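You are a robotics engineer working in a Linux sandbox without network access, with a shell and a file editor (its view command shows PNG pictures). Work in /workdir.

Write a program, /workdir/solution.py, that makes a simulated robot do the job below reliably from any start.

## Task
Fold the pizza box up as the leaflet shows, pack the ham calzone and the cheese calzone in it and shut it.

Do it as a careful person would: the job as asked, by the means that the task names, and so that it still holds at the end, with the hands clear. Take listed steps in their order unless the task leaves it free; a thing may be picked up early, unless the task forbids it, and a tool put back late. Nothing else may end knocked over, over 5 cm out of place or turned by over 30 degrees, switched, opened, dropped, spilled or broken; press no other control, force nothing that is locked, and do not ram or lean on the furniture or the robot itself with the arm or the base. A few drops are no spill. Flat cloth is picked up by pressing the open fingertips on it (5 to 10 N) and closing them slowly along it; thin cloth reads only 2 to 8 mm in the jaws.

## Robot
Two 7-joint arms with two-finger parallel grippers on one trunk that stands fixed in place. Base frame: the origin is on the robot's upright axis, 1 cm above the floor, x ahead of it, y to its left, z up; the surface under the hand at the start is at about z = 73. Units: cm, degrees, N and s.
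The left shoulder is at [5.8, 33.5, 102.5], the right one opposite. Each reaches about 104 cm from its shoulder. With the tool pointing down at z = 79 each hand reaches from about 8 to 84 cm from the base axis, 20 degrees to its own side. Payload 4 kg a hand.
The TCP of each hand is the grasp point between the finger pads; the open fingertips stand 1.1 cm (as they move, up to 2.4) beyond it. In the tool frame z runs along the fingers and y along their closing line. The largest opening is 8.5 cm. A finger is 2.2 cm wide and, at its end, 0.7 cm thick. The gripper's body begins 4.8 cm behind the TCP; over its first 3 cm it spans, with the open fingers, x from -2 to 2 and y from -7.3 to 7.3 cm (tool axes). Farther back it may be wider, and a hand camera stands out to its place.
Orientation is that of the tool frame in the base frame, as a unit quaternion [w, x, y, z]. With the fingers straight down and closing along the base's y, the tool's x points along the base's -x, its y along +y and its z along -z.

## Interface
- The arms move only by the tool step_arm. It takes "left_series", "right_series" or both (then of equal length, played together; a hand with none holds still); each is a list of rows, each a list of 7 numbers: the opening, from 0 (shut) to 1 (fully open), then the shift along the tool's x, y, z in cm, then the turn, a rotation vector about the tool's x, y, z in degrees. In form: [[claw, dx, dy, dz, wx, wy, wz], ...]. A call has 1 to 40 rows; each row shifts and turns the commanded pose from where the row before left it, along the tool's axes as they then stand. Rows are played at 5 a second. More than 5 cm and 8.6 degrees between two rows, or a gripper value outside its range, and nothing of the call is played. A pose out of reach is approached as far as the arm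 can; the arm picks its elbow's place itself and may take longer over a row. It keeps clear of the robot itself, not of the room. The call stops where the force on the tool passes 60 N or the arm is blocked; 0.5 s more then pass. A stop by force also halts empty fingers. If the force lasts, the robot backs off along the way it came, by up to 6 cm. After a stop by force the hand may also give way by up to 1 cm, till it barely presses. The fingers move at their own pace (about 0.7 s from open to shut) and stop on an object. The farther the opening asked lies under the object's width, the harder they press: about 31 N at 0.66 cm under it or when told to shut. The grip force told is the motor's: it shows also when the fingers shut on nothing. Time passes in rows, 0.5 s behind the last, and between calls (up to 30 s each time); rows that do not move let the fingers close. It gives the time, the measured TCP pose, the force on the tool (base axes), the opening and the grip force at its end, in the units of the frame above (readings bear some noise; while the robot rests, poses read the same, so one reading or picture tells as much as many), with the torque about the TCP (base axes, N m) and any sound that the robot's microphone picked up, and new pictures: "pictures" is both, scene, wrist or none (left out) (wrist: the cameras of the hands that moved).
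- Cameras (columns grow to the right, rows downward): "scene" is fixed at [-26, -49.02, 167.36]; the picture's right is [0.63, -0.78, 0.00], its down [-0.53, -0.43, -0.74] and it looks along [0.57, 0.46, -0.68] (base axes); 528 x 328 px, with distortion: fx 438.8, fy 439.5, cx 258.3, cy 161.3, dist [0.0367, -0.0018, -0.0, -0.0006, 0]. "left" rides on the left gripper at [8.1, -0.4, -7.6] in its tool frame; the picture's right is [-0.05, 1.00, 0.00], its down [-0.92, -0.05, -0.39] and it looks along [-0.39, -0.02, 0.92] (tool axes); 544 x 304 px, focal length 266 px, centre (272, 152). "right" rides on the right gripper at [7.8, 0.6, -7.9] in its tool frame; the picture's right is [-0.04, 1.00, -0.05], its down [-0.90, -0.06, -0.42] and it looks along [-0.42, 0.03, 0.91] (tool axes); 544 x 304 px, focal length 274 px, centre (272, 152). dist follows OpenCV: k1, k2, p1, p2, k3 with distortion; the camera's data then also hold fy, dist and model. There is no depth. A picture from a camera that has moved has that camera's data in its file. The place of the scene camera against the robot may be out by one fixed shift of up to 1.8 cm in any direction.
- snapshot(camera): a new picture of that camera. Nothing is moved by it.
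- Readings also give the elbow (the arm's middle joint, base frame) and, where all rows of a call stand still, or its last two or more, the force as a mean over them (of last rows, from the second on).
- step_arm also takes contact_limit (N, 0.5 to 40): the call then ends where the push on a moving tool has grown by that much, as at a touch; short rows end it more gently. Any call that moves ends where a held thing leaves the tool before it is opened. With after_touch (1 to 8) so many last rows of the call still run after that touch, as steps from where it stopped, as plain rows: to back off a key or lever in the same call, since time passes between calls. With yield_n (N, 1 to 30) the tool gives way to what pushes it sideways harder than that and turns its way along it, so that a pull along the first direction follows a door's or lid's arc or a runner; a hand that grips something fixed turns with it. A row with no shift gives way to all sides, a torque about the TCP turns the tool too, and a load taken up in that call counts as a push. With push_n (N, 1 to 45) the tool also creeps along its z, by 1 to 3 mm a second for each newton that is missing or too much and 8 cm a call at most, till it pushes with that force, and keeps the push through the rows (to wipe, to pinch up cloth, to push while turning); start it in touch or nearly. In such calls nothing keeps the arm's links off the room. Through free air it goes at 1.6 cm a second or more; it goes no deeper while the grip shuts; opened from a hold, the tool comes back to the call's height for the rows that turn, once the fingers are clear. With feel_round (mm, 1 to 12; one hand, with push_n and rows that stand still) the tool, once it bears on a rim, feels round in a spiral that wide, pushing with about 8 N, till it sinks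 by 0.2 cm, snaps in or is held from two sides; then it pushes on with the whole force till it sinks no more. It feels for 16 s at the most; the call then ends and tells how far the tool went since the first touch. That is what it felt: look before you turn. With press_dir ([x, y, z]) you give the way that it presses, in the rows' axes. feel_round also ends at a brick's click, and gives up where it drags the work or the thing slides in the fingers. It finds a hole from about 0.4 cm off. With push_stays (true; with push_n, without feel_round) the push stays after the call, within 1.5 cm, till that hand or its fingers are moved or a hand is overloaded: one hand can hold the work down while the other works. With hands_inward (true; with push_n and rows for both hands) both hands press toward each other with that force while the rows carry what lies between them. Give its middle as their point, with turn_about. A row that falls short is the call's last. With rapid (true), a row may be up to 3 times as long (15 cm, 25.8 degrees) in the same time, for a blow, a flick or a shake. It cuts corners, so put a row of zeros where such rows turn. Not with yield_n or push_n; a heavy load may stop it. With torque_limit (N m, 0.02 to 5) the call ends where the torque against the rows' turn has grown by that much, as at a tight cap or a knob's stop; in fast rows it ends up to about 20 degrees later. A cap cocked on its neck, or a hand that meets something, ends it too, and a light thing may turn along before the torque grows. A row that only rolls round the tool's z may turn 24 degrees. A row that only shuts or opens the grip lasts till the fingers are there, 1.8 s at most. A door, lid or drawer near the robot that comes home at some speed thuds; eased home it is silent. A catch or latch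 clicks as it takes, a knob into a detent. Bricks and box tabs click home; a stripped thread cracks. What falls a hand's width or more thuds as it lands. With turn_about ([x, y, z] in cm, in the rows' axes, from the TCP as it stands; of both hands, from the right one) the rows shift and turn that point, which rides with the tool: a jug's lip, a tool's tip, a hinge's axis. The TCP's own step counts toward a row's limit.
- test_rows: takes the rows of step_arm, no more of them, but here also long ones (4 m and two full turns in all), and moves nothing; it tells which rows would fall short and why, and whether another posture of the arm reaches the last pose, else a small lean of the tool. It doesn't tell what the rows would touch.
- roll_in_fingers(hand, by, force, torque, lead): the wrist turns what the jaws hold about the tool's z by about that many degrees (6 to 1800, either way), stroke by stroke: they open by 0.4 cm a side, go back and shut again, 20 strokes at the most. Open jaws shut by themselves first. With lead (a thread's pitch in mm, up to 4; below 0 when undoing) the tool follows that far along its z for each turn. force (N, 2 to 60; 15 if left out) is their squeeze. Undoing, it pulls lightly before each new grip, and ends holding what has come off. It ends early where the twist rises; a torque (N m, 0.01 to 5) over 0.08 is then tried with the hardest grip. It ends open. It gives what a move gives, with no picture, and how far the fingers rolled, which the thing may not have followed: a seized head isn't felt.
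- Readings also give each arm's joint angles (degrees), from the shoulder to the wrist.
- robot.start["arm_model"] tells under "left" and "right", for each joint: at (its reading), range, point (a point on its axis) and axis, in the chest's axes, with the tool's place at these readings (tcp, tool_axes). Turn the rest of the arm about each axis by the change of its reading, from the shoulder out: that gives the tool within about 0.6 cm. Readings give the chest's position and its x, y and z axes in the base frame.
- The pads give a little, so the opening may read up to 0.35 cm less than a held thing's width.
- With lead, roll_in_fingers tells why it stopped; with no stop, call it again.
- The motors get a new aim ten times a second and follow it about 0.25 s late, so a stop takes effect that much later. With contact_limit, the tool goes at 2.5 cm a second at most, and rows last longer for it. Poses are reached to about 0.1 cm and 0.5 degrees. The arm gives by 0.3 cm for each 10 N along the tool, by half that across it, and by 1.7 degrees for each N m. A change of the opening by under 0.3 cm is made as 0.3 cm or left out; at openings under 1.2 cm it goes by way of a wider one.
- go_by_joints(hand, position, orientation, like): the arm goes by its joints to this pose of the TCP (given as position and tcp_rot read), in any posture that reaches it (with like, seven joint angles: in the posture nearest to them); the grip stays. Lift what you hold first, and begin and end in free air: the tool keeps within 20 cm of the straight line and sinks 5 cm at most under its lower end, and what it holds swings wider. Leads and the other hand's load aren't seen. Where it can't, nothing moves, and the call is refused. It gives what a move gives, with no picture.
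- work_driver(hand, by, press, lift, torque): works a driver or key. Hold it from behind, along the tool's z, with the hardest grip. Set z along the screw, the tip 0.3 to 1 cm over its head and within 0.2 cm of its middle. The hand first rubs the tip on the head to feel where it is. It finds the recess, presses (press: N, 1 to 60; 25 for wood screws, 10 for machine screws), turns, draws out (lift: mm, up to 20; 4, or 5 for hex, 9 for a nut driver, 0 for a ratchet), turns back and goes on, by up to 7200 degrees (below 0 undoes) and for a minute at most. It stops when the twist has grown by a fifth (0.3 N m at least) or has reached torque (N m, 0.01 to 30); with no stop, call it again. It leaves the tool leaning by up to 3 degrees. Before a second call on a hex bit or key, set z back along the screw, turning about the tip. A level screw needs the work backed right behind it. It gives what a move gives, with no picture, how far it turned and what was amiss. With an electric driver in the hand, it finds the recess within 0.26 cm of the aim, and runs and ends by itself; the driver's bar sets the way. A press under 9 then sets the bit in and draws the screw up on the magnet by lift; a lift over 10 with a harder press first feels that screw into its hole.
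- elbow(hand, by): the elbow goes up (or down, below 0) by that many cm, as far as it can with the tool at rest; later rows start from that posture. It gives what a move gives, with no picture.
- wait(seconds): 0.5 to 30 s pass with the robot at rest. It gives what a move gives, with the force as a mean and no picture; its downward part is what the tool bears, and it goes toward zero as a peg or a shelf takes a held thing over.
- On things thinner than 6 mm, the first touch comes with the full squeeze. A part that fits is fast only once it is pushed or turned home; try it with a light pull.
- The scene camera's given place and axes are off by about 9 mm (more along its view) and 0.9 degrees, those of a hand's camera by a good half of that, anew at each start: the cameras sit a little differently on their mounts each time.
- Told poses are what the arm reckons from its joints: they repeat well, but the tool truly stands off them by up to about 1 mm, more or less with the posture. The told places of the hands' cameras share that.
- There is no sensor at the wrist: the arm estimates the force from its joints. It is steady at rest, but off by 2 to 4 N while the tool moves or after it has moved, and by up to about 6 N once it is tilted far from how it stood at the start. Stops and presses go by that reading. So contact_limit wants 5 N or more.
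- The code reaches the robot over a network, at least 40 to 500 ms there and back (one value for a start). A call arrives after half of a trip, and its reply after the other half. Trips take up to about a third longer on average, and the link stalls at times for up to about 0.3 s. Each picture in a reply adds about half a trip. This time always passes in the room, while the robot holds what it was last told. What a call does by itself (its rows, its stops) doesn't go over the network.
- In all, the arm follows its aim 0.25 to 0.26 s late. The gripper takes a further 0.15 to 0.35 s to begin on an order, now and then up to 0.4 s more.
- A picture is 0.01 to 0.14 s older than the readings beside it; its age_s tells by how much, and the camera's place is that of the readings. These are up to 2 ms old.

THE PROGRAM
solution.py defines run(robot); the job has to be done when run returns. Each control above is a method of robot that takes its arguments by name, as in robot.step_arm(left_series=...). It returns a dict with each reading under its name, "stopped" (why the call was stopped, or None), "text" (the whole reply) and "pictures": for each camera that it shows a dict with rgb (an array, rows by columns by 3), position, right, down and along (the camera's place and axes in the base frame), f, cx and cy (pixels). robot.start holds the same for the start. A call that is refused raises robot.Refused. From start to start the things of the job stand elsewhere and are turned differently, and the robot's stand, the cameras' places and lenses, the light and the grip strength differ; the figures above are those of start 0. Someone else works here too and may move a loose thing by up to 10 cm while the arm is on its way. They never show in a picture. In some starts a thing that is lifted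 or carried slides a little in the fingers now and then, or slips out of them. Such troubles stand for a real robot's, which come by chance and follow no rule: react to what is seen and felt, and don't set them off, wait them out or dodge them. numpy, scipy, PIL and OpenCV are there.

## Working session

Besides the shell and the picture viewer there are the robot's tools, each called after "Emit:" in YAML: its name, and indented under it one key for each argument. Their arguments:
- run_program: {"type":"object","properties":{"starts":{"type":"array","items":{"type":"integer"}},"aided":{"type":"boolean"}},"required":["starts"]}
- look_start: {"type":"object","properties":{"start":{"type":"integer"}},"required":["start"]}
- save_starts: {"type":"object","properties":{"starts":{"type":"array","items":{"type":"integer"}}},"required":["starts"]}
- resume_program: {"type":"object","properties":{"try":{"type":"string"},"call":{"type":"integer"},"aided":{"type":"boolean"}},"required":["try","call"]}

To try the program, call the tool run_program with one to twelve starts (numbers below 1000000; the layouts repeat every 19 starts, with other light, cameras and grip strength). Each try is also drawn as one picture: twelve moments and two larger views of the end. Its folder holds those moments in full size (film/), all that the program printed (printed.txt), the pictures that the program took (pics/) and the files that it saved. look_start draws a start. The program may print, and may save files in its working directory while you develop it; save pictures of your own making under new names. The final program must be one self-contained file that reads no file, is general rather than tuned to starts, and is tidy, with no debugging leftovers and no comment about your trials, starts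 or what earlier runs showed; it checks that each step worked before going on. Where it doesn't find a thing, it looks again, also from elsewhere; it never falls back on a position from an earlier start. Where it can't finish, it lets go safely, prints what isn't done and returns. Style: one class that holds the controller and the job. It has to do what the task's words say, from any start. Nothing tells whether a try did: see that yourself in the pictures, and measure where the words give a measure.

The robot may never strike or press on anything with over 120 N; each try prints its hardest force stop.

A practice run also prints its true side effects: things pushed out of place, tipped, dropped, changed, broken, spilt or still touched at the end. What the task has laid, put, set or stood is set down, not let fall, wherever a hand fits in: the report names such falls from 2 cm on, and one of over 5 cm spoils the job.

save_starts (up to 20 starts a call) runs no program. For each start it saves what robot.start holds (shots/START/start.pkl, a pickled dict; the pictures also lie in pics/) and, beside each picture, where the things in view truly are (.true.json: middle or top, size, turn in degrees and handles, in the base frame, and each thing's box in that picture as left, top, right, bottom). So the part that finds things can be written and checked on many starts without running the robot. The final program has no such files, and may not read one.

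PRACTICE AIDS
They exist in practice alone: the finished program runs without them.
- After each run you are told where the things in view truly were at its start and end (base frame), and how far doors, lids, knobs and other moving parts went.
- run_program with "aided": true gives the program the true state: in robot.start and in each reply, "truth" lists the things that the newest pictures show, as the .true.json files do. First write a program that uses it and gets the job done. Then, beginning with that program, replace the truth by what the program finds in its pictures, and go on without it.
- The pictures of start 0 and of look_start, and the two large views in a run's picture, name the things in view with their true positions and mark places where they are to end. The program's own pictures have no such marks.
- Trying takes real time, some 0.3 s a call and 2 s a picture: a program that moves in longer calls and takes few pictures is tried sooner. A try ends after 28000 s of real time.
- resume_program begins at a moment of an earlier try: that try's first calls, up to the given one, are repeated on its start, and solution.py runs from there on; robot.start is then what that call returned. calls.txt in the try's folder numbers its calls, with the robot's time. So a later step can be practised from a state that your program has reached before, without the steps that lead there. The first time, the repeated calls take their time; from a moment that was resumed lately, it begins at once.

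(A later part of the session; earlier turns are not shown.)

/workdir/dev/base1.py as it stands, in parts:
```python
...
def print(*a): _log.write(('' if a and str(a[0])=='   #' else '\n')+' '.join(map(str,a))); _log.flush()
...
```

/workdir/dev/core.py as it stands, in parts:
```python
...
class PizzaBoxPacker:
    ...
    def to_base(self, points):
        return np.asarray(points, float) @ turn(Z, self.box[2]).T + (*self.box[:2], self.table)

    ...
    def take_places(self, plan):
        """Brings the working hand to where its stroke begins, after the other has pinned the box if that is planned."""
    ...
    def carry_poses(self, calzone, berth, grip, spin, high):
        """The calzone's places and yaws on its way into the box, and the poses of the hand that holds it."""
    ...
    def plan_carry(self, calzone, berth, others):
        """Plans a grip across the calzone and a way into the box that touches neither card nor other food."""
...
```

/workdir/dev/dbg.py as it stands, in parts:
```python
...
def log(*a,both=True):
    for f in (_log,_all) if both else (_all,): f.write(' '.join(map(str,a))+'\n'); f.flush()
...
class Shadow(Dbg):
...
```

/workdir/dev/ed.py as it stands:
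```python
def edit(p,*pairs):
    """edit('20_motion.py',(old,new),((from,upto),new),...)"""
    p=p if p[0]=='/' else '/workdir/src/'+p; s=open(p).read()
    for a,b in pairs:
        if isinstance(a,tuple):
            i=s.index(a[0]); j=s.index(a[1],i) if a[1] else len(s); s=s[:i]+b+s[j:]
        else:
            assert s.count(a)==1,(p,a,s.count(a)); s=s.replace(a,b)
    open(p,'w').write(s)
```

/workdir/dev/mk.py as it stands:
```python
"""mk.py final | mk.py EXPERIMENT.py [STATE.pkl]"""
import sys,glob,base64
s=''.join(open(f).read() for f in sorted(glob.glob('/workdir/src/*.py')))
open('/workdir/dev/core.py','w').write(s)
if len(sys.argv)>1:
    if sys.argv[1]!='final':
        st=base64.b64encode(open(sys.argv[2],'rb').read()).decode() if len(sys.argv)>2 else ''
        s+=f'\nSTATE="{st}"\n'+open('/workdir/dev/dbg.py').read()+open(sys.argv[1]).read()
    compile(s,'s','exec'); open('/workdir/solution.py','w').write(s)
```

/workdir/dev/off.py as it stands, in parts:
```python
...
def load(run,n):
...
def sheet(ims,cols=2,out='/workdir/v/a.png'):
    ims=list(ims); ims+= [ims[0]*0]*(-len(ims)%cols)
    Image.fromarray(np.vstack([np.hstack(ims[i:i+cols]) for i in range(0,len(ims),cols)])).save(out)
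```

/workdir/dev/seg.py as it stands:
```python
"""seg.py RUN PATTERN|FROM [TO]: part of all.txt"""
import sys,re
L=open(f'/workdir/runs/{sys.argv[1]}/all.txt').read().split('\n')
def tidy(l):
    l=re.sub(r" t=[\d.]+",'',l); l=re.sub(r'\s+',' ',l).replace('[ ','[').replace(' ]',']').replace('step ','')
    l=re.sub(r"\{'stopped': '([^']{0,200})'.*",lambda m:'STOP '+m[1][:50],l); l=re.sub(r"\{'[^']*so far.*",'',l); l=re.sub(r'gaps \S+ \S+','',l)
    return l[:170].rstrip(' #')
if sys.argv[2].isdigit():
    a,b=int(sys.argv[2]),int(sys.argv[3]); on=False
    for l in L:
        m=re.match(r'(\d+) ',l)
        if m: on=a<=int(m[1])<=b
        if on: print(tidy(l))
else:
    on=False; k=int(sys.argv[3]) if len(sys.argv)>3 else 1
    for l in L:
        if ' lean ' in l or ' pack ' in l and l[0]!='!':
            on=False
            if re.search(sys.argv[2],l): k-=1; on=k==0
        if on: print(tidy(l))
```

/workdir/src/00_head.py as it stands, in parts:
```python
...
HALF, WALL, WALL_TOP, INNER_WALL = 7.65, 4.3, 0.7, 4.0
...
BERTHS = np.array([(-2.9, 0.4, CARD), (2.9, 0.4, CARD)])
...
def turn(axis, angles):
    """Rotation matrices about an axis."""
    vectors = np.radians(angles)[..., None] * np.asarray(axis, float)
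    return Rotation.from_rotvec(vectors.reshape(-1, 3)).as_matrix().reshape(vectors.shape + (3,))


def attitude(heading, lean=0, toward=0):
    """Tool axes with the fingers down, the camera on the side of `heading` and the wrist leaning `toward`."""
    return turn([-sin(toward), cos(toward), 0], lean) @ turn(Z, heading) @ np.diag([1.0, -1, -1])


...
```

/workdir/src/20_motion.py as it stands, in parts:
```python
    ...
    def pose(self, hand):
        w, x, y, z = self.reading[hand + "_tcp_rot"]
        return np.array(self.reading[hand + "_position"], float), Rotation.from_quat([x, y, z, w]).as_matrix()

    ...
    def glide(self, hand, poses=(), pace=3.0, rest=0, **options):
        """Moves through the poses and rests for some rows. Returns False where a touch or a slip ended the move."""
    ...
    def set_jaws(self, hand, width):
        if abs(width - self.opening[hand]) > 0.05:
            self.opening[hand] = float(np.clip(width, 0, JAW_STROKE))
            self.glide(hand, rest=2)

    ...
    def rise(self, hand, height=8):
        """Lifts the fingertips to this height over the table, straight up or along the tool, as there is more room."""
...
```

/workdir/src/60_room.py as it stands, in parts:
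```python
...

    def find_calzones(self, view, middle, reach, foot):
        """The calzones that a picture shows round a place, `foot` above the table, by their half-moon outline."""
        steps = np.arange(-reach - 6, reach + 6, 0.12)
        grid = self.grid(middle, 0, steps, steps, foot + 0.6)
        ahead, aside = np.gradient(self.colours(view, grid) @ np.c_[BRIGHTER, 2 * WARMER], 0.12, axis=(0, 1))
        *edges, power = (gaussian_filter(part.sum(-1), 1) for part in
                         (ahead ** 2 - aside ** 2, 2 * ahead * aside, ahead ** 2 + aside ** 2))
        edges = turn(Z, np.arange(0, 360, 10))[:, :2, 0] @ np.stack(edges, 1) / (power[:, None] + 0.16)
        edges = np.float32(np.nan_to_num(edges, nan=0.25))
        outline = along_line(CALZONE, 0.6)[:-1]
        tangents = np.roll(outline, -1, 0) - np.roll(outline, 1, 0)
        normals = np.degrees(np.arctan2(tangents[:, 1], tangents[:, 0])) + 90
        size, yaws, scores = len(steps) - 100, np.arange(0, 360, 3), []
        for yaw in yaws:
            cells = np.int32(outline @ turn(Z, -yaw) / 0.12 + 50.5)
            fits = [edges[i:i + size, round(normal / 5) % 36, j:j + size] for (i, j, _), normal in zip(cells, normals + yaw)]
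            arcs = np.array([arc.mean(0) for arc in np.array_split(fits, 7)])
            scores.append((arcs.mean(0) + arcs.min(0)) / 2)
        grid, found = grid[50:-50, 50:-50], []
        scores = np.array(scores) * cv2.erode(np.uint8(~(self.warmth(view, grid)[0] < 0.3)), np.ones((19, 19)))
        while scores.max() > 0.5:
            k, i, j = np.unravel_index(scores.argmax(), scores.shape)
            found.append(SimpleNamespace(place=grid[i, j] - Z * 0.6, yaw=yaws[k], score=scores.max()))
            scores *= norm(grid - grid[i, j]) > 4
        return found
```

```bash
cd /workdir && python3 dev/seg.py 067_start29 328 345 | cut -c1-140; ls runs/067_start29 runs/067_start29/film; grep -l "broken" -r runs/*/ 2>/dev/null | head; grep -h "calzone" -r runs/0[0-4]*/log.txt 2>/dev/null | head -5 | cut -c1-200; grep -h " w[34]\.[0-9]* g" runs/0[0-4]*/{log,all}.txt runs/05[0-7]*/all.txt 2>/dev/null | grep -v " g0 *# *$" | sort -u | grep "ham\|che\| g[3-9]" | sed 's/ \+/ /g' | cut -c1-140 | head -40
```

```text
328 go_b r[17.3 -9.1 10.] F[0 0 -1]  # RS=90 RFE=90
329 r[17.3 -9.1 10.5] F[0 0 -2] w6.19 g0
330 r[17.3 -9.1 3.4] F[1 0 -1] w6.19 g0
331 r[17.3 -9.1 1.3] F[0 -1 -1] w6.19 g0
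332 r[17.3 -9.1 1.2] F[0 -1 -1] w5.41 g0
333 r[17.3 -9.1 1.1] F[0 -1 -1] w4.99 g0
334 r[17.3 -9.1 1.1] F[1 0 0] w4.63 g1
335 r[17.3 -9.1 1.] F[0 -1 3] w4.32 g1
336 r[17.3 -9.1 1.1] F[1 -1 0] w4.29 g2 # STOP stopped in row 3 (right hand): the held thing left
337 r[17.3 -9.1 2.2] F[1 0 -1] w4.24 g1 # ham[65.9 -8. 77. -34. 0.]
338 r[17.4 -9.1 1.1] F[2 -1 1] w4.24 g1 # ham[65.9 -7.9 75.8 -34. 0.]
0.0 5.41/0.0/-1 4.99/0.0/-1 4.63/0.8/-0 4.32/1.0/3 4.29/2.0/0! up 4.24/1.1/-1 z77.0 tilt0
339 r[17.3 -9.1 1.4] F[1 0 0] w6.24 g0
340 r[17.3 -9. 3.4] F[1 0 -2] w6.24 g0
341 r[17.3 -9. 1.5] F[0 0 -1] w6.24 g0
342 r[17.3 -9. 1.3] F[0 0 -1] w5.43 g0
343 r[17.3 -9. 1.2] F[0 0 -1] w5.04 g0
344 r[17.3 -9. 1.2] F[0 0 -1] w4.63 g0
345 r[17.3 -9. 1.1] F[0 0 1] w4.21 g2
runs/067_start29:
all.txt
calls.txt
film
film.png
log.txt
pics
printed.txt
solution.py

runs/067_start29/film:
00_45s.png
01_75s.png
02_101s.png
03_129s.png
04_172s.png
05_216s.png
06_276s.png
07_349s.png
08_442s.png
09_552s.png
10_683s.png
11_837s.png
runs/030_start8/log.txt
runs/030_start8/solution.py
runs/030_start8/all.txt
runs/031_start8/log.txt
runs/031_start8/solution.py
runs/031_start8/all.txt
runs/047_start8/solution.py
runs/048_start8/solution.py
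runs/049_start14/solution.py
runs/049_start3/solution.py
== ham calzone call 248 t=504.9 box[ 37.4  11.  -88.9] LS=89 RS=89 LFE=90 RFE=90? LBE=85 RBE=85 FW=89 WT=92 IW=87 BW=39 LID=6 LW=88 RW=87? FL=98
== cheese calzone call 264 t=529.4 box[ 37.4  11.  -88.9] LS=89 RS=89 LFE=90? RFE=90? LBE=85 RBE=85 FW=89 WT=92 IW=87 BW=39 LID=6 LW=88 RW=87 FL=98
== ham calzone call 244 t=500.8 box[ 37.   10.3 -88.5] LS=89 RS=89 LFE=90? RFE=90? LBE=85? RBE=85 FW=89 WT=92 IW=87 BW=39 LID=6 LW=88 RW=87 FL=98
== cheese calzone call 254 t=520.5 box[ 37.   10.3 -88.5] LS=89 RS=89 LFE=90? RFE=90? LBE=85? RBE=85 FW=89 WT=92 IW=87 BW=39 LID=6 LW=88 RW=87 FL=98
100 step t=233.5 r[-0. -5.9 5.2] F[1 3 9] w4.04 g5 # LS=72 RS=69 LFE=102 RFE=106 FW=90 
101 step t=235.2 r[-0. -5.3 5.2] F[ 6 3 24] w3.96 g6 # LS=75 RS=73 LFE=112 RFE=117 FW=96 WT=8 
140 go_b t=308.0 r[ 0.9 19.8 10.8] F[-21 6 14] w3.52 g30 gaps 12.7/3.1/10.2 14.3/9.7/19.6 # LBE=84 RBE=84 WT=87 IW=94 BW=35 piz[ 60.5 7.2 79
142 step t=311.2 r[-3.3 19.9 4.9] F[-17 10 14] w3.04 g30 # BW=10 piz[ 59.7 8.4 76. 176. 9. ] 
143 step t=312.9 r[-4.1 20.9 2.7] F[-1 0 31] w3.16 g30 # WT=81 IW=100 BW=7 LID=-3 piz[ 59.4 8.7 74.8 165. 0. ] ham[ 39. -12.7 77. 124. 0. ] 
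181 step t=412.5 r[-2. -6.2 4.9] F[-1 5 15] w3.2 g5 # LS=79 RS=81 LFE=94 RFE=100 FW=91 IW=94 {"right joints allow a turn about the tool's z 
181 step t=446.2 r[ 1.9 -6.6 4.5] F[-2 -2 5] w3.41 g4 # LFE=88 RFE=88 FW=81 WT=9 IW=92 {"right joints allow a turn about the tool's z of": '
183 step t=449.6 r[ 2. -6.6 3.6] F[-2 6 3] w3.17 g3 # IW=111 {"right joints allow a turn about the tool's z of": '[60.0, -340.0]'}
186 step t=431.2 r[ 1.9 -6.4 5. ] F[ 2 7 -1] w4.49 g30 # LFE=90 RFE=93 FW=78 WT=-6 IW=104 
189 step t=449.5 r[ 1.9 -6.3 4.9] F[ 9 8 25] w3.28 g7 # RS=79 LFE=94 RFE=97 FW=90 WT=7 IW=92 {"right joints allow a turn about the tool's z 
190 step t=484.7 r[ 1.9 -6.6 4.8] F[-1 -1 5] w3.65 g4 # RS=78 LFE=88 RFE=94 FW=81 WT=8 IW=92 
192 step t=488.4 r[ 2. -6.7 3.7] F[0 4 3] w3.17 g3 # IW=114 
197 step t=469.2 r[ 1.8 -6.7 5.3] F[ 5 4 11] w3.72 g4 # LFE=89 RFE=89 FW=81 WT=7 IW=88 
198 step t=431.4 r[ 1.9 -6.3 5.3] F[0 2 8] w3.6 g6 # LFE=94 RFE=94 FW=84 IW=84 {"right joints allow a turn about the tool's z of": '[170.0, 
198 step t=470.9 r[ 1.7 -6.6 4.9] F[ 2 5 12] w3.2 g7 # LS=82 RS=82 LFE=92 RFE=92 FW=85 IW=101 
199 step t=433.1 r[ 1.9 -5.8 5.3] F[ 2 7 18] w3.24 g8 # LS=78 RS=78 LFE=102 RFE=102 FW=90 WT=7 IW=88 {"right joints allow a turn about the t
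221 step t=479.0 r[21.5 15.3 1.2] F[0 2 1] w4.32 g4 # 
222 step t=480.9 r[21.5 15.2 9.2] F[-1 0 -1] w4.28 g4 # ham[ 53.9 -9.2 84.9 110. 0. ] 
223 step t=483.5 r[-2.9 0.3 9.4] F[ 0 0 -2] w4.28 g3 # BW=43 piz[ 38.3 12.7 74.8 -84. 0. ] ham[ 38.4 14.8 85.2 -178. 0. ] 
224 step t=485.9 r[-2.9 0.2 0.5] F[0 0 1] w4.32 g4 # ham[ 38.3 14.9 76.2 -178. 0. ] 
230 step t=491.7 r[22.6 3.9 9.1] F[ 0 0 -2] w4.28 g2 # che[ 44. -10.2 85. -164. 0. ] 
231 step t=494.4 r[3. 0.2 9.6] F[ 0 0 -1] w4.28 g1 # che[ 39.7 9.3 85.4 -177. 0. ] 
232 step t=496.8 r[3. 0.2 0.5] F[ 0 0 -1] w4.28 g1 # che[ 39.7 9.2 76.3 -177. 0. ] 
232 step t=500.1 r[22.2 5.2 1.2] F[-1 2 -1] w4.2 g6 # {'stopped': 'stopped in row 2 (right hand): the held thing left the tool; the commande
233 step t=501.9 r[22.2 5.2 9.2] F[-1 0 -1] w4.12 g3 # che[ 43.9 -10.2 85. -164. 0. ] 
234 step t=503.9 r[2.8 0.2 9.5] F[ 0 1 -2] w4.12 g3 # che[ 38.4 9.2 85.2 -178. 1. ] 
235 step t=506.3 r[2.8 0.2 0.4] F[ 0 1 -1] w4.12 g3 # che[ 38.5 9.1 76.2 -178. 0. ] 
238 step t=489.8 r[19.9 16.4 1.2] F[1 0 1] w4.28 g4 # 
239 step t=491.0 r[19.9 16.4 1.2] F[1 1 1] w4.28 g4 # 
239 step t=491.6 r[20.6 16.1 1.2] F[ 1 0 -2] w4.28 g1 # ham[ 53.9 -9.2 77. 111. 2. ] {'stopped': 'stopped in row 2 (right hand): the held th
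240 step t=492.9 r[19.9 16.4 9.2] F[-1 1 -2] w4.28 g4 # ham[ 54. -9.2 84.9 110. 0. ] 
241 step t=495.3 r[20.6 16.1 1.2] F[ 1 -2 2] w3.6 g7 # 
241 step t=495.5 r[-2.9 0.2 9.4] F[ 0 1 -2] w4.28 g3 # ham[ 37.2 13.2 85.2 -178. 1. ] 
242 step t=497.9 r[-2.9 0.1 0.5] F[ 0 1 -2] w4.28 g4 # ham[ 37.2 13.2 76.2 -178. 0. ] 
243 step t=497.1 r[20.6 16.1 9.1] F[ 0 1 -2] w3.6 g7 # ham[ 53.9 -9.1 84.8 111. 3. ] 
244 step t=499.8 r[-3. 0.2 9.3] F[-1 2 -2] w3.6 g6 # IW=87 ham[ 37.5 14.1 85.1 -178. 3. ] 
245 step t=502.2 r[-3. 0.1 0.5] F[0 0 2] w3.6 g7 # ham[ 37.4 14.1 76.2 -178. 3. ] 
248 step t=509.5 r[20.6 6.4 1.2] F[-1 -1 0] w4.24 g4 # 
249 step t=510.7 r[20.6 6.4 1.2] F[-1 -1 0] w4.24 g4 # 
250 step t=512.5 r[20.7 6.4 9.2] F[ 0 1 -2] w4.24 g4 # che[ 43.8 -10.2 84.9 -164. 0. ] 
```

```bash
cd /workdir/dev && cat > x1.py <<'E'

def main(robot):
    s=Shadow(robot); h='right'
    s.obstacles={k:v for k,v in s.obstacles.items() if 'food' not in k}
    def true(name):
        t=s.robot.T[name]; return SimpleNamespace(place=np.array([*t['centre'][:2],s.table+1]),yaw=t['yaw'])
    def st(): r=s.reading; return f" {r[h+'_width']:.2f}/{r[h+'_finger_force']:.1f}/{r[h+'_wrist_force'][2]:.0f}"+'!'*bool(r['stopped'])
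    N=['ham calzone','cheese calzone']
    for n,m in (N,N[::-1]):
      plan=s.plan_carry(true(n),BERTHS[0],[true(m)]); s.take_places(plan); h=plan.hand; log(n,np.degrees(np.arccos(-plan.tag[0][2,2])))
      for up in (.45,.4,.5,.35,.55):
        p,a=s.carry_poses(true(n),BERTHS[0],*plan.tag)[1][1]
        s.set_jaws(h,6.0); s.glide(h,[(p+Z*.6,a)],pace=1); s.glide(h,[(p-Z*1,a)],pace=.08,contact_limit=5); q=s.pose(h)[0]; o=f'{up} touch {q[2]-p[2]:.2f}'+st()
        p[2]=q[2]+up; s.glide(h,[(p,a)],pace=.3); o+=f' {s.pose(h)[0][2]-q[2]:.2f}'+st()
        for w in (5,4.2):
            s.set_jaws(h,w); o+=st()
        s.glide(h,[(p+Z*1.2,a)],pace=.3); o+=' up'+st()+f" z{s.robot.T[n]['centre'][2]} tilt{s.robot.T[n]['tilt']}"
        s.glide(h,[(p+Z*.1,a)],pace=.3); log(o)
      s.set_jaws(h,6); s.rise(h)
E
cd ..; python3 dev/mk.py dev/x1.py runs/066_start29/state325.pkl
```

```text
(no output)
```

Emit:
resume_program:
  try: "066_start29"
  call: 325
  aided: true

```text
start 29: the program ran to its end; ended at 874 s after 87 calls; force stops 0; side effects: none; picture: runs/068_start29/film.png
truly, at the start (base frame, cm): pizza box middle [50.1, 11.2, 73.7], turned -59.0 degrees; ham calzone middle [65.9, -8.0, 75.9], turned -34.0 degrees; pizza box inside top [50.3, 11.3, 73.8], turned -59.0 degrees; cheese calzone middle [74.9, -9.8, 75.9], turned 115.0 degrees; pizza box right front ear middle [46.6, -2.4, 73.7], turned to -0.0 degrees (shut 90.0, open 0.0); pizza box left back ear middle [53.4, 24.7, 73.7], turned to 0.0 degrees (shut 90.0, open 0.0); pizza box left side middle [45.0, 19.6, 73.7], turned to 0.0 degrees (shut 90.0, open 0.0); baking board middle [70.3, -9.8, 74.1], turned -98.0 degrees; pizza box right side middle [55.2, 2.8, 73.7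], turned to 0.0 degrees (shut 90.0, open 0.0); pizza box left lid wing middle [62.2, 28.8, 73.7], turned to 0.0 degrees (shut 90.0, open 0.0); pizza box back wall middle [58.5, 16.3, 73.7], turned to -0.0 degrees (shut 90.0, open 0.0); pizza box left front ear middle [36.5, 14.4, 73.7], turned to -0.0 degrees (shut 90.0, open 0.0); pizza box inner wall middle [37.5, 3.6, 73.7], turned to -0.0 degrees (shut 90.0, open 0.0); pizza box wall top middle [39.6, 4.8, 73.7], turned to -0.0 degrees (shut 90.0, open 0.0); pizza box front wall middle [41.7, 6.1, 73.7], turned to -0.0 degrees (shut 90.0, open 0.0); pizza box lid middle [66.5, 21.1, 73.7], turned to 0.0 degrees (shut 90.0, open 0.0)
truly, at the end (base frame, cm): pizza box middle [47.4, -1.7, 73.7], turned 9.0 degrees; ham calzone middle [65.9, -8.1, 75.9], turned -33.0 degrees; pizza box inside top [47.4, -1.5, 73.8], turned 9.0 degrees; cheese calzone middle [75.0, -9.7, 75.9], turned 117.0 degrees; baking board middle [70.3, -9.8, 74.1], turned -98.0 degrees; pizza box lid flap middle [45.0, 13.2, 91.4], turned to 55.4 degrees (shut 90.0, open 0.0); pizza box left lid wing middle [38.4, 9.0, 84.3], turned to 90.0 degrees (shut 90.0, open 0.0); pizza box lid middle [45.3, 11.5, 83.4], turned to 22.7 degrees (shut 90.0, open 0.0); pizza box right side middle [55.0, -0.5, 75.8], turned to 89.8 degrees (shut 90.0, open 0.0); pizza box wall top middle [48.6, -8.9, 78.0], turned to 94.9 degrees (shut 90.0, open 0.0); pizza box right lid wing middle [52.7, 11.3, 84.3], turned to 87.8 degrees (shut 90.0, open 0.0); pizza box front wall middle [48.6, -9.3, 75.9], turned to 89.4 degrees (shut 90.0, open 0.0); pizza box left back ear middle [41.1, 4.9, 75.8], turned to 86.1 degrees (shut 90.0, open 0.0); pizza box inner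 wall middle [48.5, -8.6, 75.8], turned to 84.1 degrees (shut 90.0, open 0.0); box leaflet middle [99.6, 4.2, 86.8], turned -96.0 degrees; pizza box back wall middle [45.9, 7.4, 75.2], turned to 45.3 degrees (shut 90.0, open 0.0)
truly, parts that move: pizza box right front ear turns from 90 (shut) to 0 (open) degrees: -0 at the start, -0 to -0 on the way, -0 at the end; pizza box left back ear turns from 90 (shut) to 0 (open) degrees: 0 at the start, 0 to 86.1 on the way, 86.1 at the end; pizza box left side turns from 90 (shut) to 0 (open) degrees: 0 at the start, 0 to 89.9 on the way, 89.9 at the end; pizza box right side turns from 90 (shut) to 0 (open) degrees: 0 at the start, 0 to 89.8 on the way, 89.8 at the end; pizza box left lid wing turns from 90 (shut) to 0 (open) degrees: 0 at the start, 0 to 90 on the way, 90 at the end; pizza box back wall turns from 90 (shut) to 0 (open) degrees: -0 at the start, -0 to 45.3 on the way, 45.3 at the end; pizza box left front ear turns from 90 (shut) to 0 (open) degrees: -0 at the start, -0 to -0 on the way, -0 at the end; pizza box inner wall turns from 90 (shut) to 0 (open) degrees: -0 at the start, -0 to 84.1 on the way, 84.1 at the end
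```

```bash
cd /workdir && cat runs/068*/log.txt | grep -v "^[0-9]* step" | cut -c1-200
```

```text
ham calzone 0.0
0.45 touch -0.42 6.01/0.2/0! 0.42 6.01/0.0/-1 4.99/0.0/-1 4.37/4.1/2 up 4.37/3.5/-2 z76.9 tilt0
0.4 touch -0.43 6.03/0.4/0! 0.38 6.01/0.0/-1 5.04/0.1/-1 4.37/3.5/0 up 4.37/3.5/-3 z77.0 tilt0
0.5 touch -0.41 6.03/0.0/0! 0.49 6.03/0.1/-0 5.04/0.1/-1 4.37/3.5/1 up 4.37/3.6/-2 z77.0 tilt0
0.35 touch -0.40 6.03/0.0/-1! 0.33 6.03/0.0/-1 5.04/0.0/-0 4.63/13.9/-1! up 4.32/3.3/-2 z77.1 tilt0
0.55 touch -0.42 6.01/0.3/-1! 0.50 6.01/0.0/-2 4.99/0.1/-2 4.32/3.9/-0 up 4.32/3.5/-2 z77.0 tilt0
cheese calzone 8.000000000000027
0.45 touch -0.28 6.01/0.4/-1! 0.40 6.01/0.1/-0 4.99/0.0/-1 4.24/1.4/-0 up 4.24/1.0/-3 z77.0 tilt1
0.4 touch -0.28 6.03/0.1/-0! 0.31 6.03/0.1/-2 5.04/0.1/-2 4.24/3.1/-3 up 4.24/2.8/-3 z76.9 tilt1
0.5 touch -0.29 6.01/0.8/-0! 0.52 6.01/0.1/-1 4.99/0.2/-1 4.24/1.3/1 up 4.21/0.1/-2 z75.9 tilt0
0.35 touch -0.29 6.01/0.2/0! 0.32 6.01/0.0/-2 4.99/0.1/-2 4.29/2.7/-1 up 4.32/2.2/-1 z77.1 tilt1
0.55 touch -0.30 6.01/0.8/0! 0.49 5.95/0.0/-1 4.99/0.1/-2 4.21/1.2/2 up 4.21/0.1/-2 z75.9 tilt0
```

```bash
cd /workdir/dev && cat > x1.py <<'E'

def main(robot):
    s=Shadow(robot); h='right'
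    s.obstacles={k:v for k,v in s.obstacles.items() if 'food' not in k}
    def true(name):
        t=s.robot.T[name]; return SimpleNamespace(place=np.array([*t['centre'][:2],s.table+1]),yaw=t['yaw'])
    def st(): r=s.reading; return f" {r[h+'_width']:.2f}/{r[h+'_finger_force']:.1f}"+'!'*bool(r['stopped'])
    N=['ham calzone','cheese calzone']; rng=np.random.default_rng(1)
    for n,m in (N,N[::-1]):
      plan=s.plan_carry(true(n),BERTHS[0],[true(m)]); s.take_places(plan); h=plan.hand; hd=0 if plan.tag[0][0,0]>0 else 180
      sg=np.sign((s.shoulder[h]-true(n).place)@turn(Z,true(n).yaw)[:,0])
      for lean in ((0,0,15,15,28,28,38,38) if n==N[0] else (0,0,0,0)):
        grip=attitude(hd,lean*sg) if n==N[0] else plan.tag[0]
        c=true(n); c.place[:2]+=rng.normal(0,.15,2)
        p,a=s.carry_poses(c,BERTHS[0],grip,*plan.tag[1:])[1][1]
        s.set_jaws(h,6.0); s.glide(h,[(p+Z*3,a),(p+Z*.6,a)],pace=1); s.glide(h,[(p-Z*1,a)],pace=.08,contact_limit=5); q=s.pose(h)[0]; o=f'{lean} touch {q[2]-p[2]:.2f}'
        p[2]=q[2]+.4; s.glide(h,[(p,a)],pace=.3)
        for w in (4.5,4.35,4.2,4.05):
            s.set_jaws(h,5.1); s.set_jaws(h,w); o+=st()
            if s.reading['stopped']: s.glide(h,rest=3); o+=st()
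            if s.reading[h+'_finger_force']>1.6: break
        s.glide(h,[(p+Z*1.5,a)],pace=.5);  s.glide(h,[(p+Z*1.5+d,a) for d in (X,-X,Z*2,-Z*.5,Z*0)],pace=1.5); o+=' up'+st()+f" z{s.robot.T[n]['centre'][2]} tilt{s.robot.T[n]['tilt']}"
        s.glide(h,[(p+Z*.1,a)],pace=.3); log(o)
      s.set_jaws(h,6); s.rise(h)
E
cd ..; python3 dev/mk.py dev/x1.py runs/066_start29/state325.pkl
```

```text
(no output)
```

Emit:
resume_program:
  try: "066_start29"
  call: 325
  aided: true

```text
start 29: the program ran to its end; ended at 975 s after 145 calls; force stops 0; side effects: none; picture: runs/069_start29/film.png
truly, at the start (base frame, cm): pizza box middle [50.1, 11.2, 73.7], turned -59.0 degrees; ham calzone middle [65.9, -8.0, 75.9], turned -34.0 degrees; pizza box inside top [50.3, 11.3, 73.8], turned -59.0 degrees; cheese calzone middle [74.9, -9.8, 75.9], turned 115.0 degrees; pizza box right front ear middle [46.6, -2.4, 73.7], turned to -0.0 degrees (shut 90.0, open 0.0); pizza box left back ear middle [53.4, 24.7, 73.7], turned to 0.0 degrees (shut 90.0, open 0.0); pizza box left side middle [45.0, 19.6, 73.7], turned to 0.0 degrees (shut 90.0, open 0.0); baking board middle [70.3, -9.8, 74.1], turned -98.0 degrees; pizza box right side middle [55.2, 2.8, 73.7], turned to 0.0 degrees (shut 90.0, open 0.0); pizza box left lid wing middle [62.2, 28.8, 73.7], turned to 0.0 degrees (shut 90.0, open 0.0); pizza box back wall middle [58.5, 16.3, 73.7], turned to -0.0 degrees (shut 90.0, open 0.0); pizza box left front ear middle [36.5, 14.4, 73.7], turned to -0.0 degrees (shut 90.0, open 0.0); pizza box inner wall middle [37.5, 3.6, 73.7], turned to -0.0 degrees (shut 90.0, open 0.0); pizza box wall top middle [39.6, 4.8, 73.7], turned to -0.0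 degrees (shut 90.0, open 0.0); pizza box front wall middle [41.7, 6.1, 73.7], turned to -0.0 degrees (shut 90.0, open 0.0); pizza box lid middle [66.5, 21.1, 73.7], turned to 0.0 degrees (shut 90.0, open 0.0)
truly, at the end (base frame, cm): pizza box middle [47.4, -1.7, 73.7], turned 9.0 degrees; ham calzone middle [66.4, -8.1, 75.9], turned -33.0 degrees; pizza box inside top [47.4, -1.5, 73.8], turned 9.0 degrees; cheese calzone middle [75.3, -9.6, 75.9], turned 117.0 degrees; baking board middle [70.3, -9.8, 74.1], turned -98.0 degrees; pizza box lid flap middle [45.0, 13.2, 91.4], turned to 55.4 degrees (shut 90.0, open 0.0); pizza box left lid wing middle [38.4, 9.0, 84.3], turned to 90.0 degrees (shut 90.0, open 0.0); pizza box lid middle [45.3, 11.5, 83.4], turned to 22.7 degrees (shut 90.0, open 0.0); pizza box right side middle [55.0, -0.5, 75.8], turned to 89.8 degrees (shut 90.0, open 0.0); pizza box right lid wing middle [52.7, 11.3, 84.3], turned to 87.8 degrees (shut 90.0, open 0.0); pizza box wall top middle [48.6, -8.9, 78.0], turned to 94.9 degrees (shut 90.0, open 0.0); pizza box left back ear middle [41.1, 4.9, 75.8], turned to 86.1 degrees (shut 90.0, open 0.0); pizza box front wall middle [48.6, -9.3, 75.9], turned to 89.4 degrees (shut 90.0, open 0.0); pizza box inner wall middle [48.5, -8.6, 75.8], turned to 84.1 degrees (shut 90.0, open 0.0); box leaflet middle [99.6, 4.2, 86.8], turned -96.0 degrees; pizza box back wall middle [45.9, 7.4, 75.2], turned to 45.3 degrees (shut 90.0, open 0.0)
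truly, parts that move: pizza box right front ear turns from 90 (shut) to 0 (open) degrees: -0 at the start, -0 to -0 on the way, -0 at the end; pizza box left back ear turns from 90 (shut) to 0 (open) degrees: 0 at the start, 0 to 86.1 on the way, 86.1 at the end; pizza box left side turns from 90 (shut) to 0 (open) degrees: 0 at the start, 0 to 89.9 on the way, 89.9 at the end; pizza box right side turns from 90 (shut) to 0 (open) degrees: 0 at the start, 0 to 89.8 on the way, 89.8 at the end; pizza box left lid wing turns from 90 (shut) to 0 (open) degrees: 0 at the start, 0 to 90 on the way, 90 at the end; pizza box back wall turns from 90 (shut) to 0 (open) degrees: -0 at the start, -0 to 45.3 on the way, 45.3 at the end; pizza box left front ear turns from 90 (shut) to 0 (open) degrees: -0 at the start, -0 to -0 on the way, -0 at the end; pizza box inner wall turns from 90 (shut) to 0 (open) degrees: -0 at the start, -0 to 84.1 on the way, 84.1 at the end
```

```bash
cd /workdir && cat runs/069*/log.txt | grep -v "^[0-9]* step" | cut -c1-200
```

```text
0 touch -0.42 4.55/2.0 up 4.55/1.3 z77.2 tilt0
0 touch -0.46 4.52/1.6 4.37/3.2 up 4.37/3.4 z77.3 tilt0
15 touch -0.43 5.49/0.1! 4.55/0.5 4.45/2.6 up 4.45/2.3 z77.4 tilt0
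15 touch -0.42 4.47/2.0 up 4.47/1.5 z77.4 tilt1
28 touch -0.41 4.45/2.1 up 4.45/1.9 z77.3 tilt0
28 touch -0.39 4.55/0.0! 4.55/0.3 4.39/1.1 4.29/2.7 up 4.29/2.6 z77.3 tilt1
38 touch -0.36 4.52/0.2 4.32/1.3 4.32/2.8 up 4.32/2.1 z77.3 tilt0
38 touch -0.38 4.52/0.0 4.32/1.8 up 4.32/1.9 z77.4 tilt0
0 touch -0.27 4.52/0.1 4.37/1.9 up 4.32/0.0 z75.9 tilt0
0 touch -0.31 4.52/0.0 4.37/1.0 4.24/2.5 up 4.24/2.6 z77.3 tilt1
0 touch -0.29 4.52/0.0 4.37/1.1 4.24/2.1 up 4.24/1.9 z77.3 tilt1
0 touch -0.29 4.52/0.6 4.39/1.1 4.24/2.5 up 4.24/2.3 z77.4 tilt1
```

```bash
cd /workdir/dev && python3 - <<'E'
from ed import edit
edit('60_room.py',
 (('    def find_calzones','        ahead, aside = np.gradient'),'''    def find_calzones(self, view, middle, reach, slope=np.eye(3)):
        """The calzones that a picture shows on a plane round a place, by their half-moon outline."""
        steps = np.arange(-reach - 6, reach + 6, 0.12)
        grid = middle + self.grid((0, 0), 0, steps, steps, 0.6 - self.table) @ slope.T
'''),
 ("place=grid[i, j] - Z * 0.6, yaw=yaws[k], score=scores.max()","place=grid[i, j] - slope[:, 2] * 0.6, yaw=yaws[k], slope=slope, score=scores.max()"))
E
cd ..; python3 dev/mk.py; ls runs/058_start24/view4[2-4]*; cd dev; python3 - <<'E'
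from off import *
ims=[]
for n in (431,432,433,434,435,439):
    try: s=load('058_start24',n)
    except FileNotFoundError: continue
    ims.append(s.v.rgb); print(n,s.v.place,s.T.get('ham calzone'))
    R=turn(Z,s.box[2])
    for sl in (-26,-13,0,13,26,39):
        print(sl,[(c.place,int(c.yaw),round(float(c.score),2)) for c in s.find_calzones(s.v,s.to_base((-.6,-HALF,4.6)),6,turn(np.cross(Z,R@-Y),sl))])
    print('flat',[(c.place,int(c.yaw),round(float(c.score),2)) for c in s.find_calzones(s.v,s.to_base((-.6,-HALF,.6)),9)])
sheet(ims)
E
```

```text
runs/058_start24/view421.pkl
runs/058_start24/view43.pkl
runs/058_start24/view432.pkl
runs/058_start24/view435.pkl
runs/058_start24/view439.pkl
432 [ 57.9  18.9 114.8] {'name': 'ham calzone', 'centre': [62.3, -0.3, 79.2], 'size': [10.4, 4.8, 2.5], 'yaw': 86.0, 'tilt': 29, 'foot_top_z': [75.4, 83.0]}
-26 []
-13 []
0 []
13 []
26 [(array([62. ,  0.8, 78.6]), 90, 0.7)]
39 []
flat [(array([57.9, 10.1, 75.2]), 99, 0.74)]
435 [ 65.6 -10.3 109.5] {'name': 'ham calzone', 'centre': [62.3, -0.3, 79.2], 'size': [10.4, 4.8, 2.5], 'yaw': 86.0, 'tilt': 29, 'foot_top_z': [75.4, 83.0]}
-26 []
-13 [(array([62.3,  0.2, 79.7]), 87, 0.72), (array([58.3,  8.2, 77.7]), 99, 0.55)]
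0 [(array([62.2, -0.1, 79.2]), 87, 0.83)]
13 [(array([62.2,  0.1, 78.6]), 87, 0.83)]
26 [(array([62.2,  0.2, 78.1]), 87, 0.82)]
39 [(array([61.9,  0.3, 77.5]), 90, 0.71)]
flat [(array([57.8,  9.4, 75.2]), 99, 0.73), (array([61.7,  1.6, 75.2]), 90, 0.67)]
439 [62.3  6.7 97. ] {'name': 'ham calzone', 'centre': [62.3, -0.3, 79.2], 'size': [10.4, 4.8, 2.5], 'yaw': 86.0, 'tilt': 29, 'foot_top_z': [75.4, 83.0]}
-26 []
-13 []
0 []
13 []
26 [(array([62.3,  0.5, 78.2]), 87, 0.63)]
39 []
flat [(array([58.1,  9.7, 75.2]), 102, 0.93)]
```

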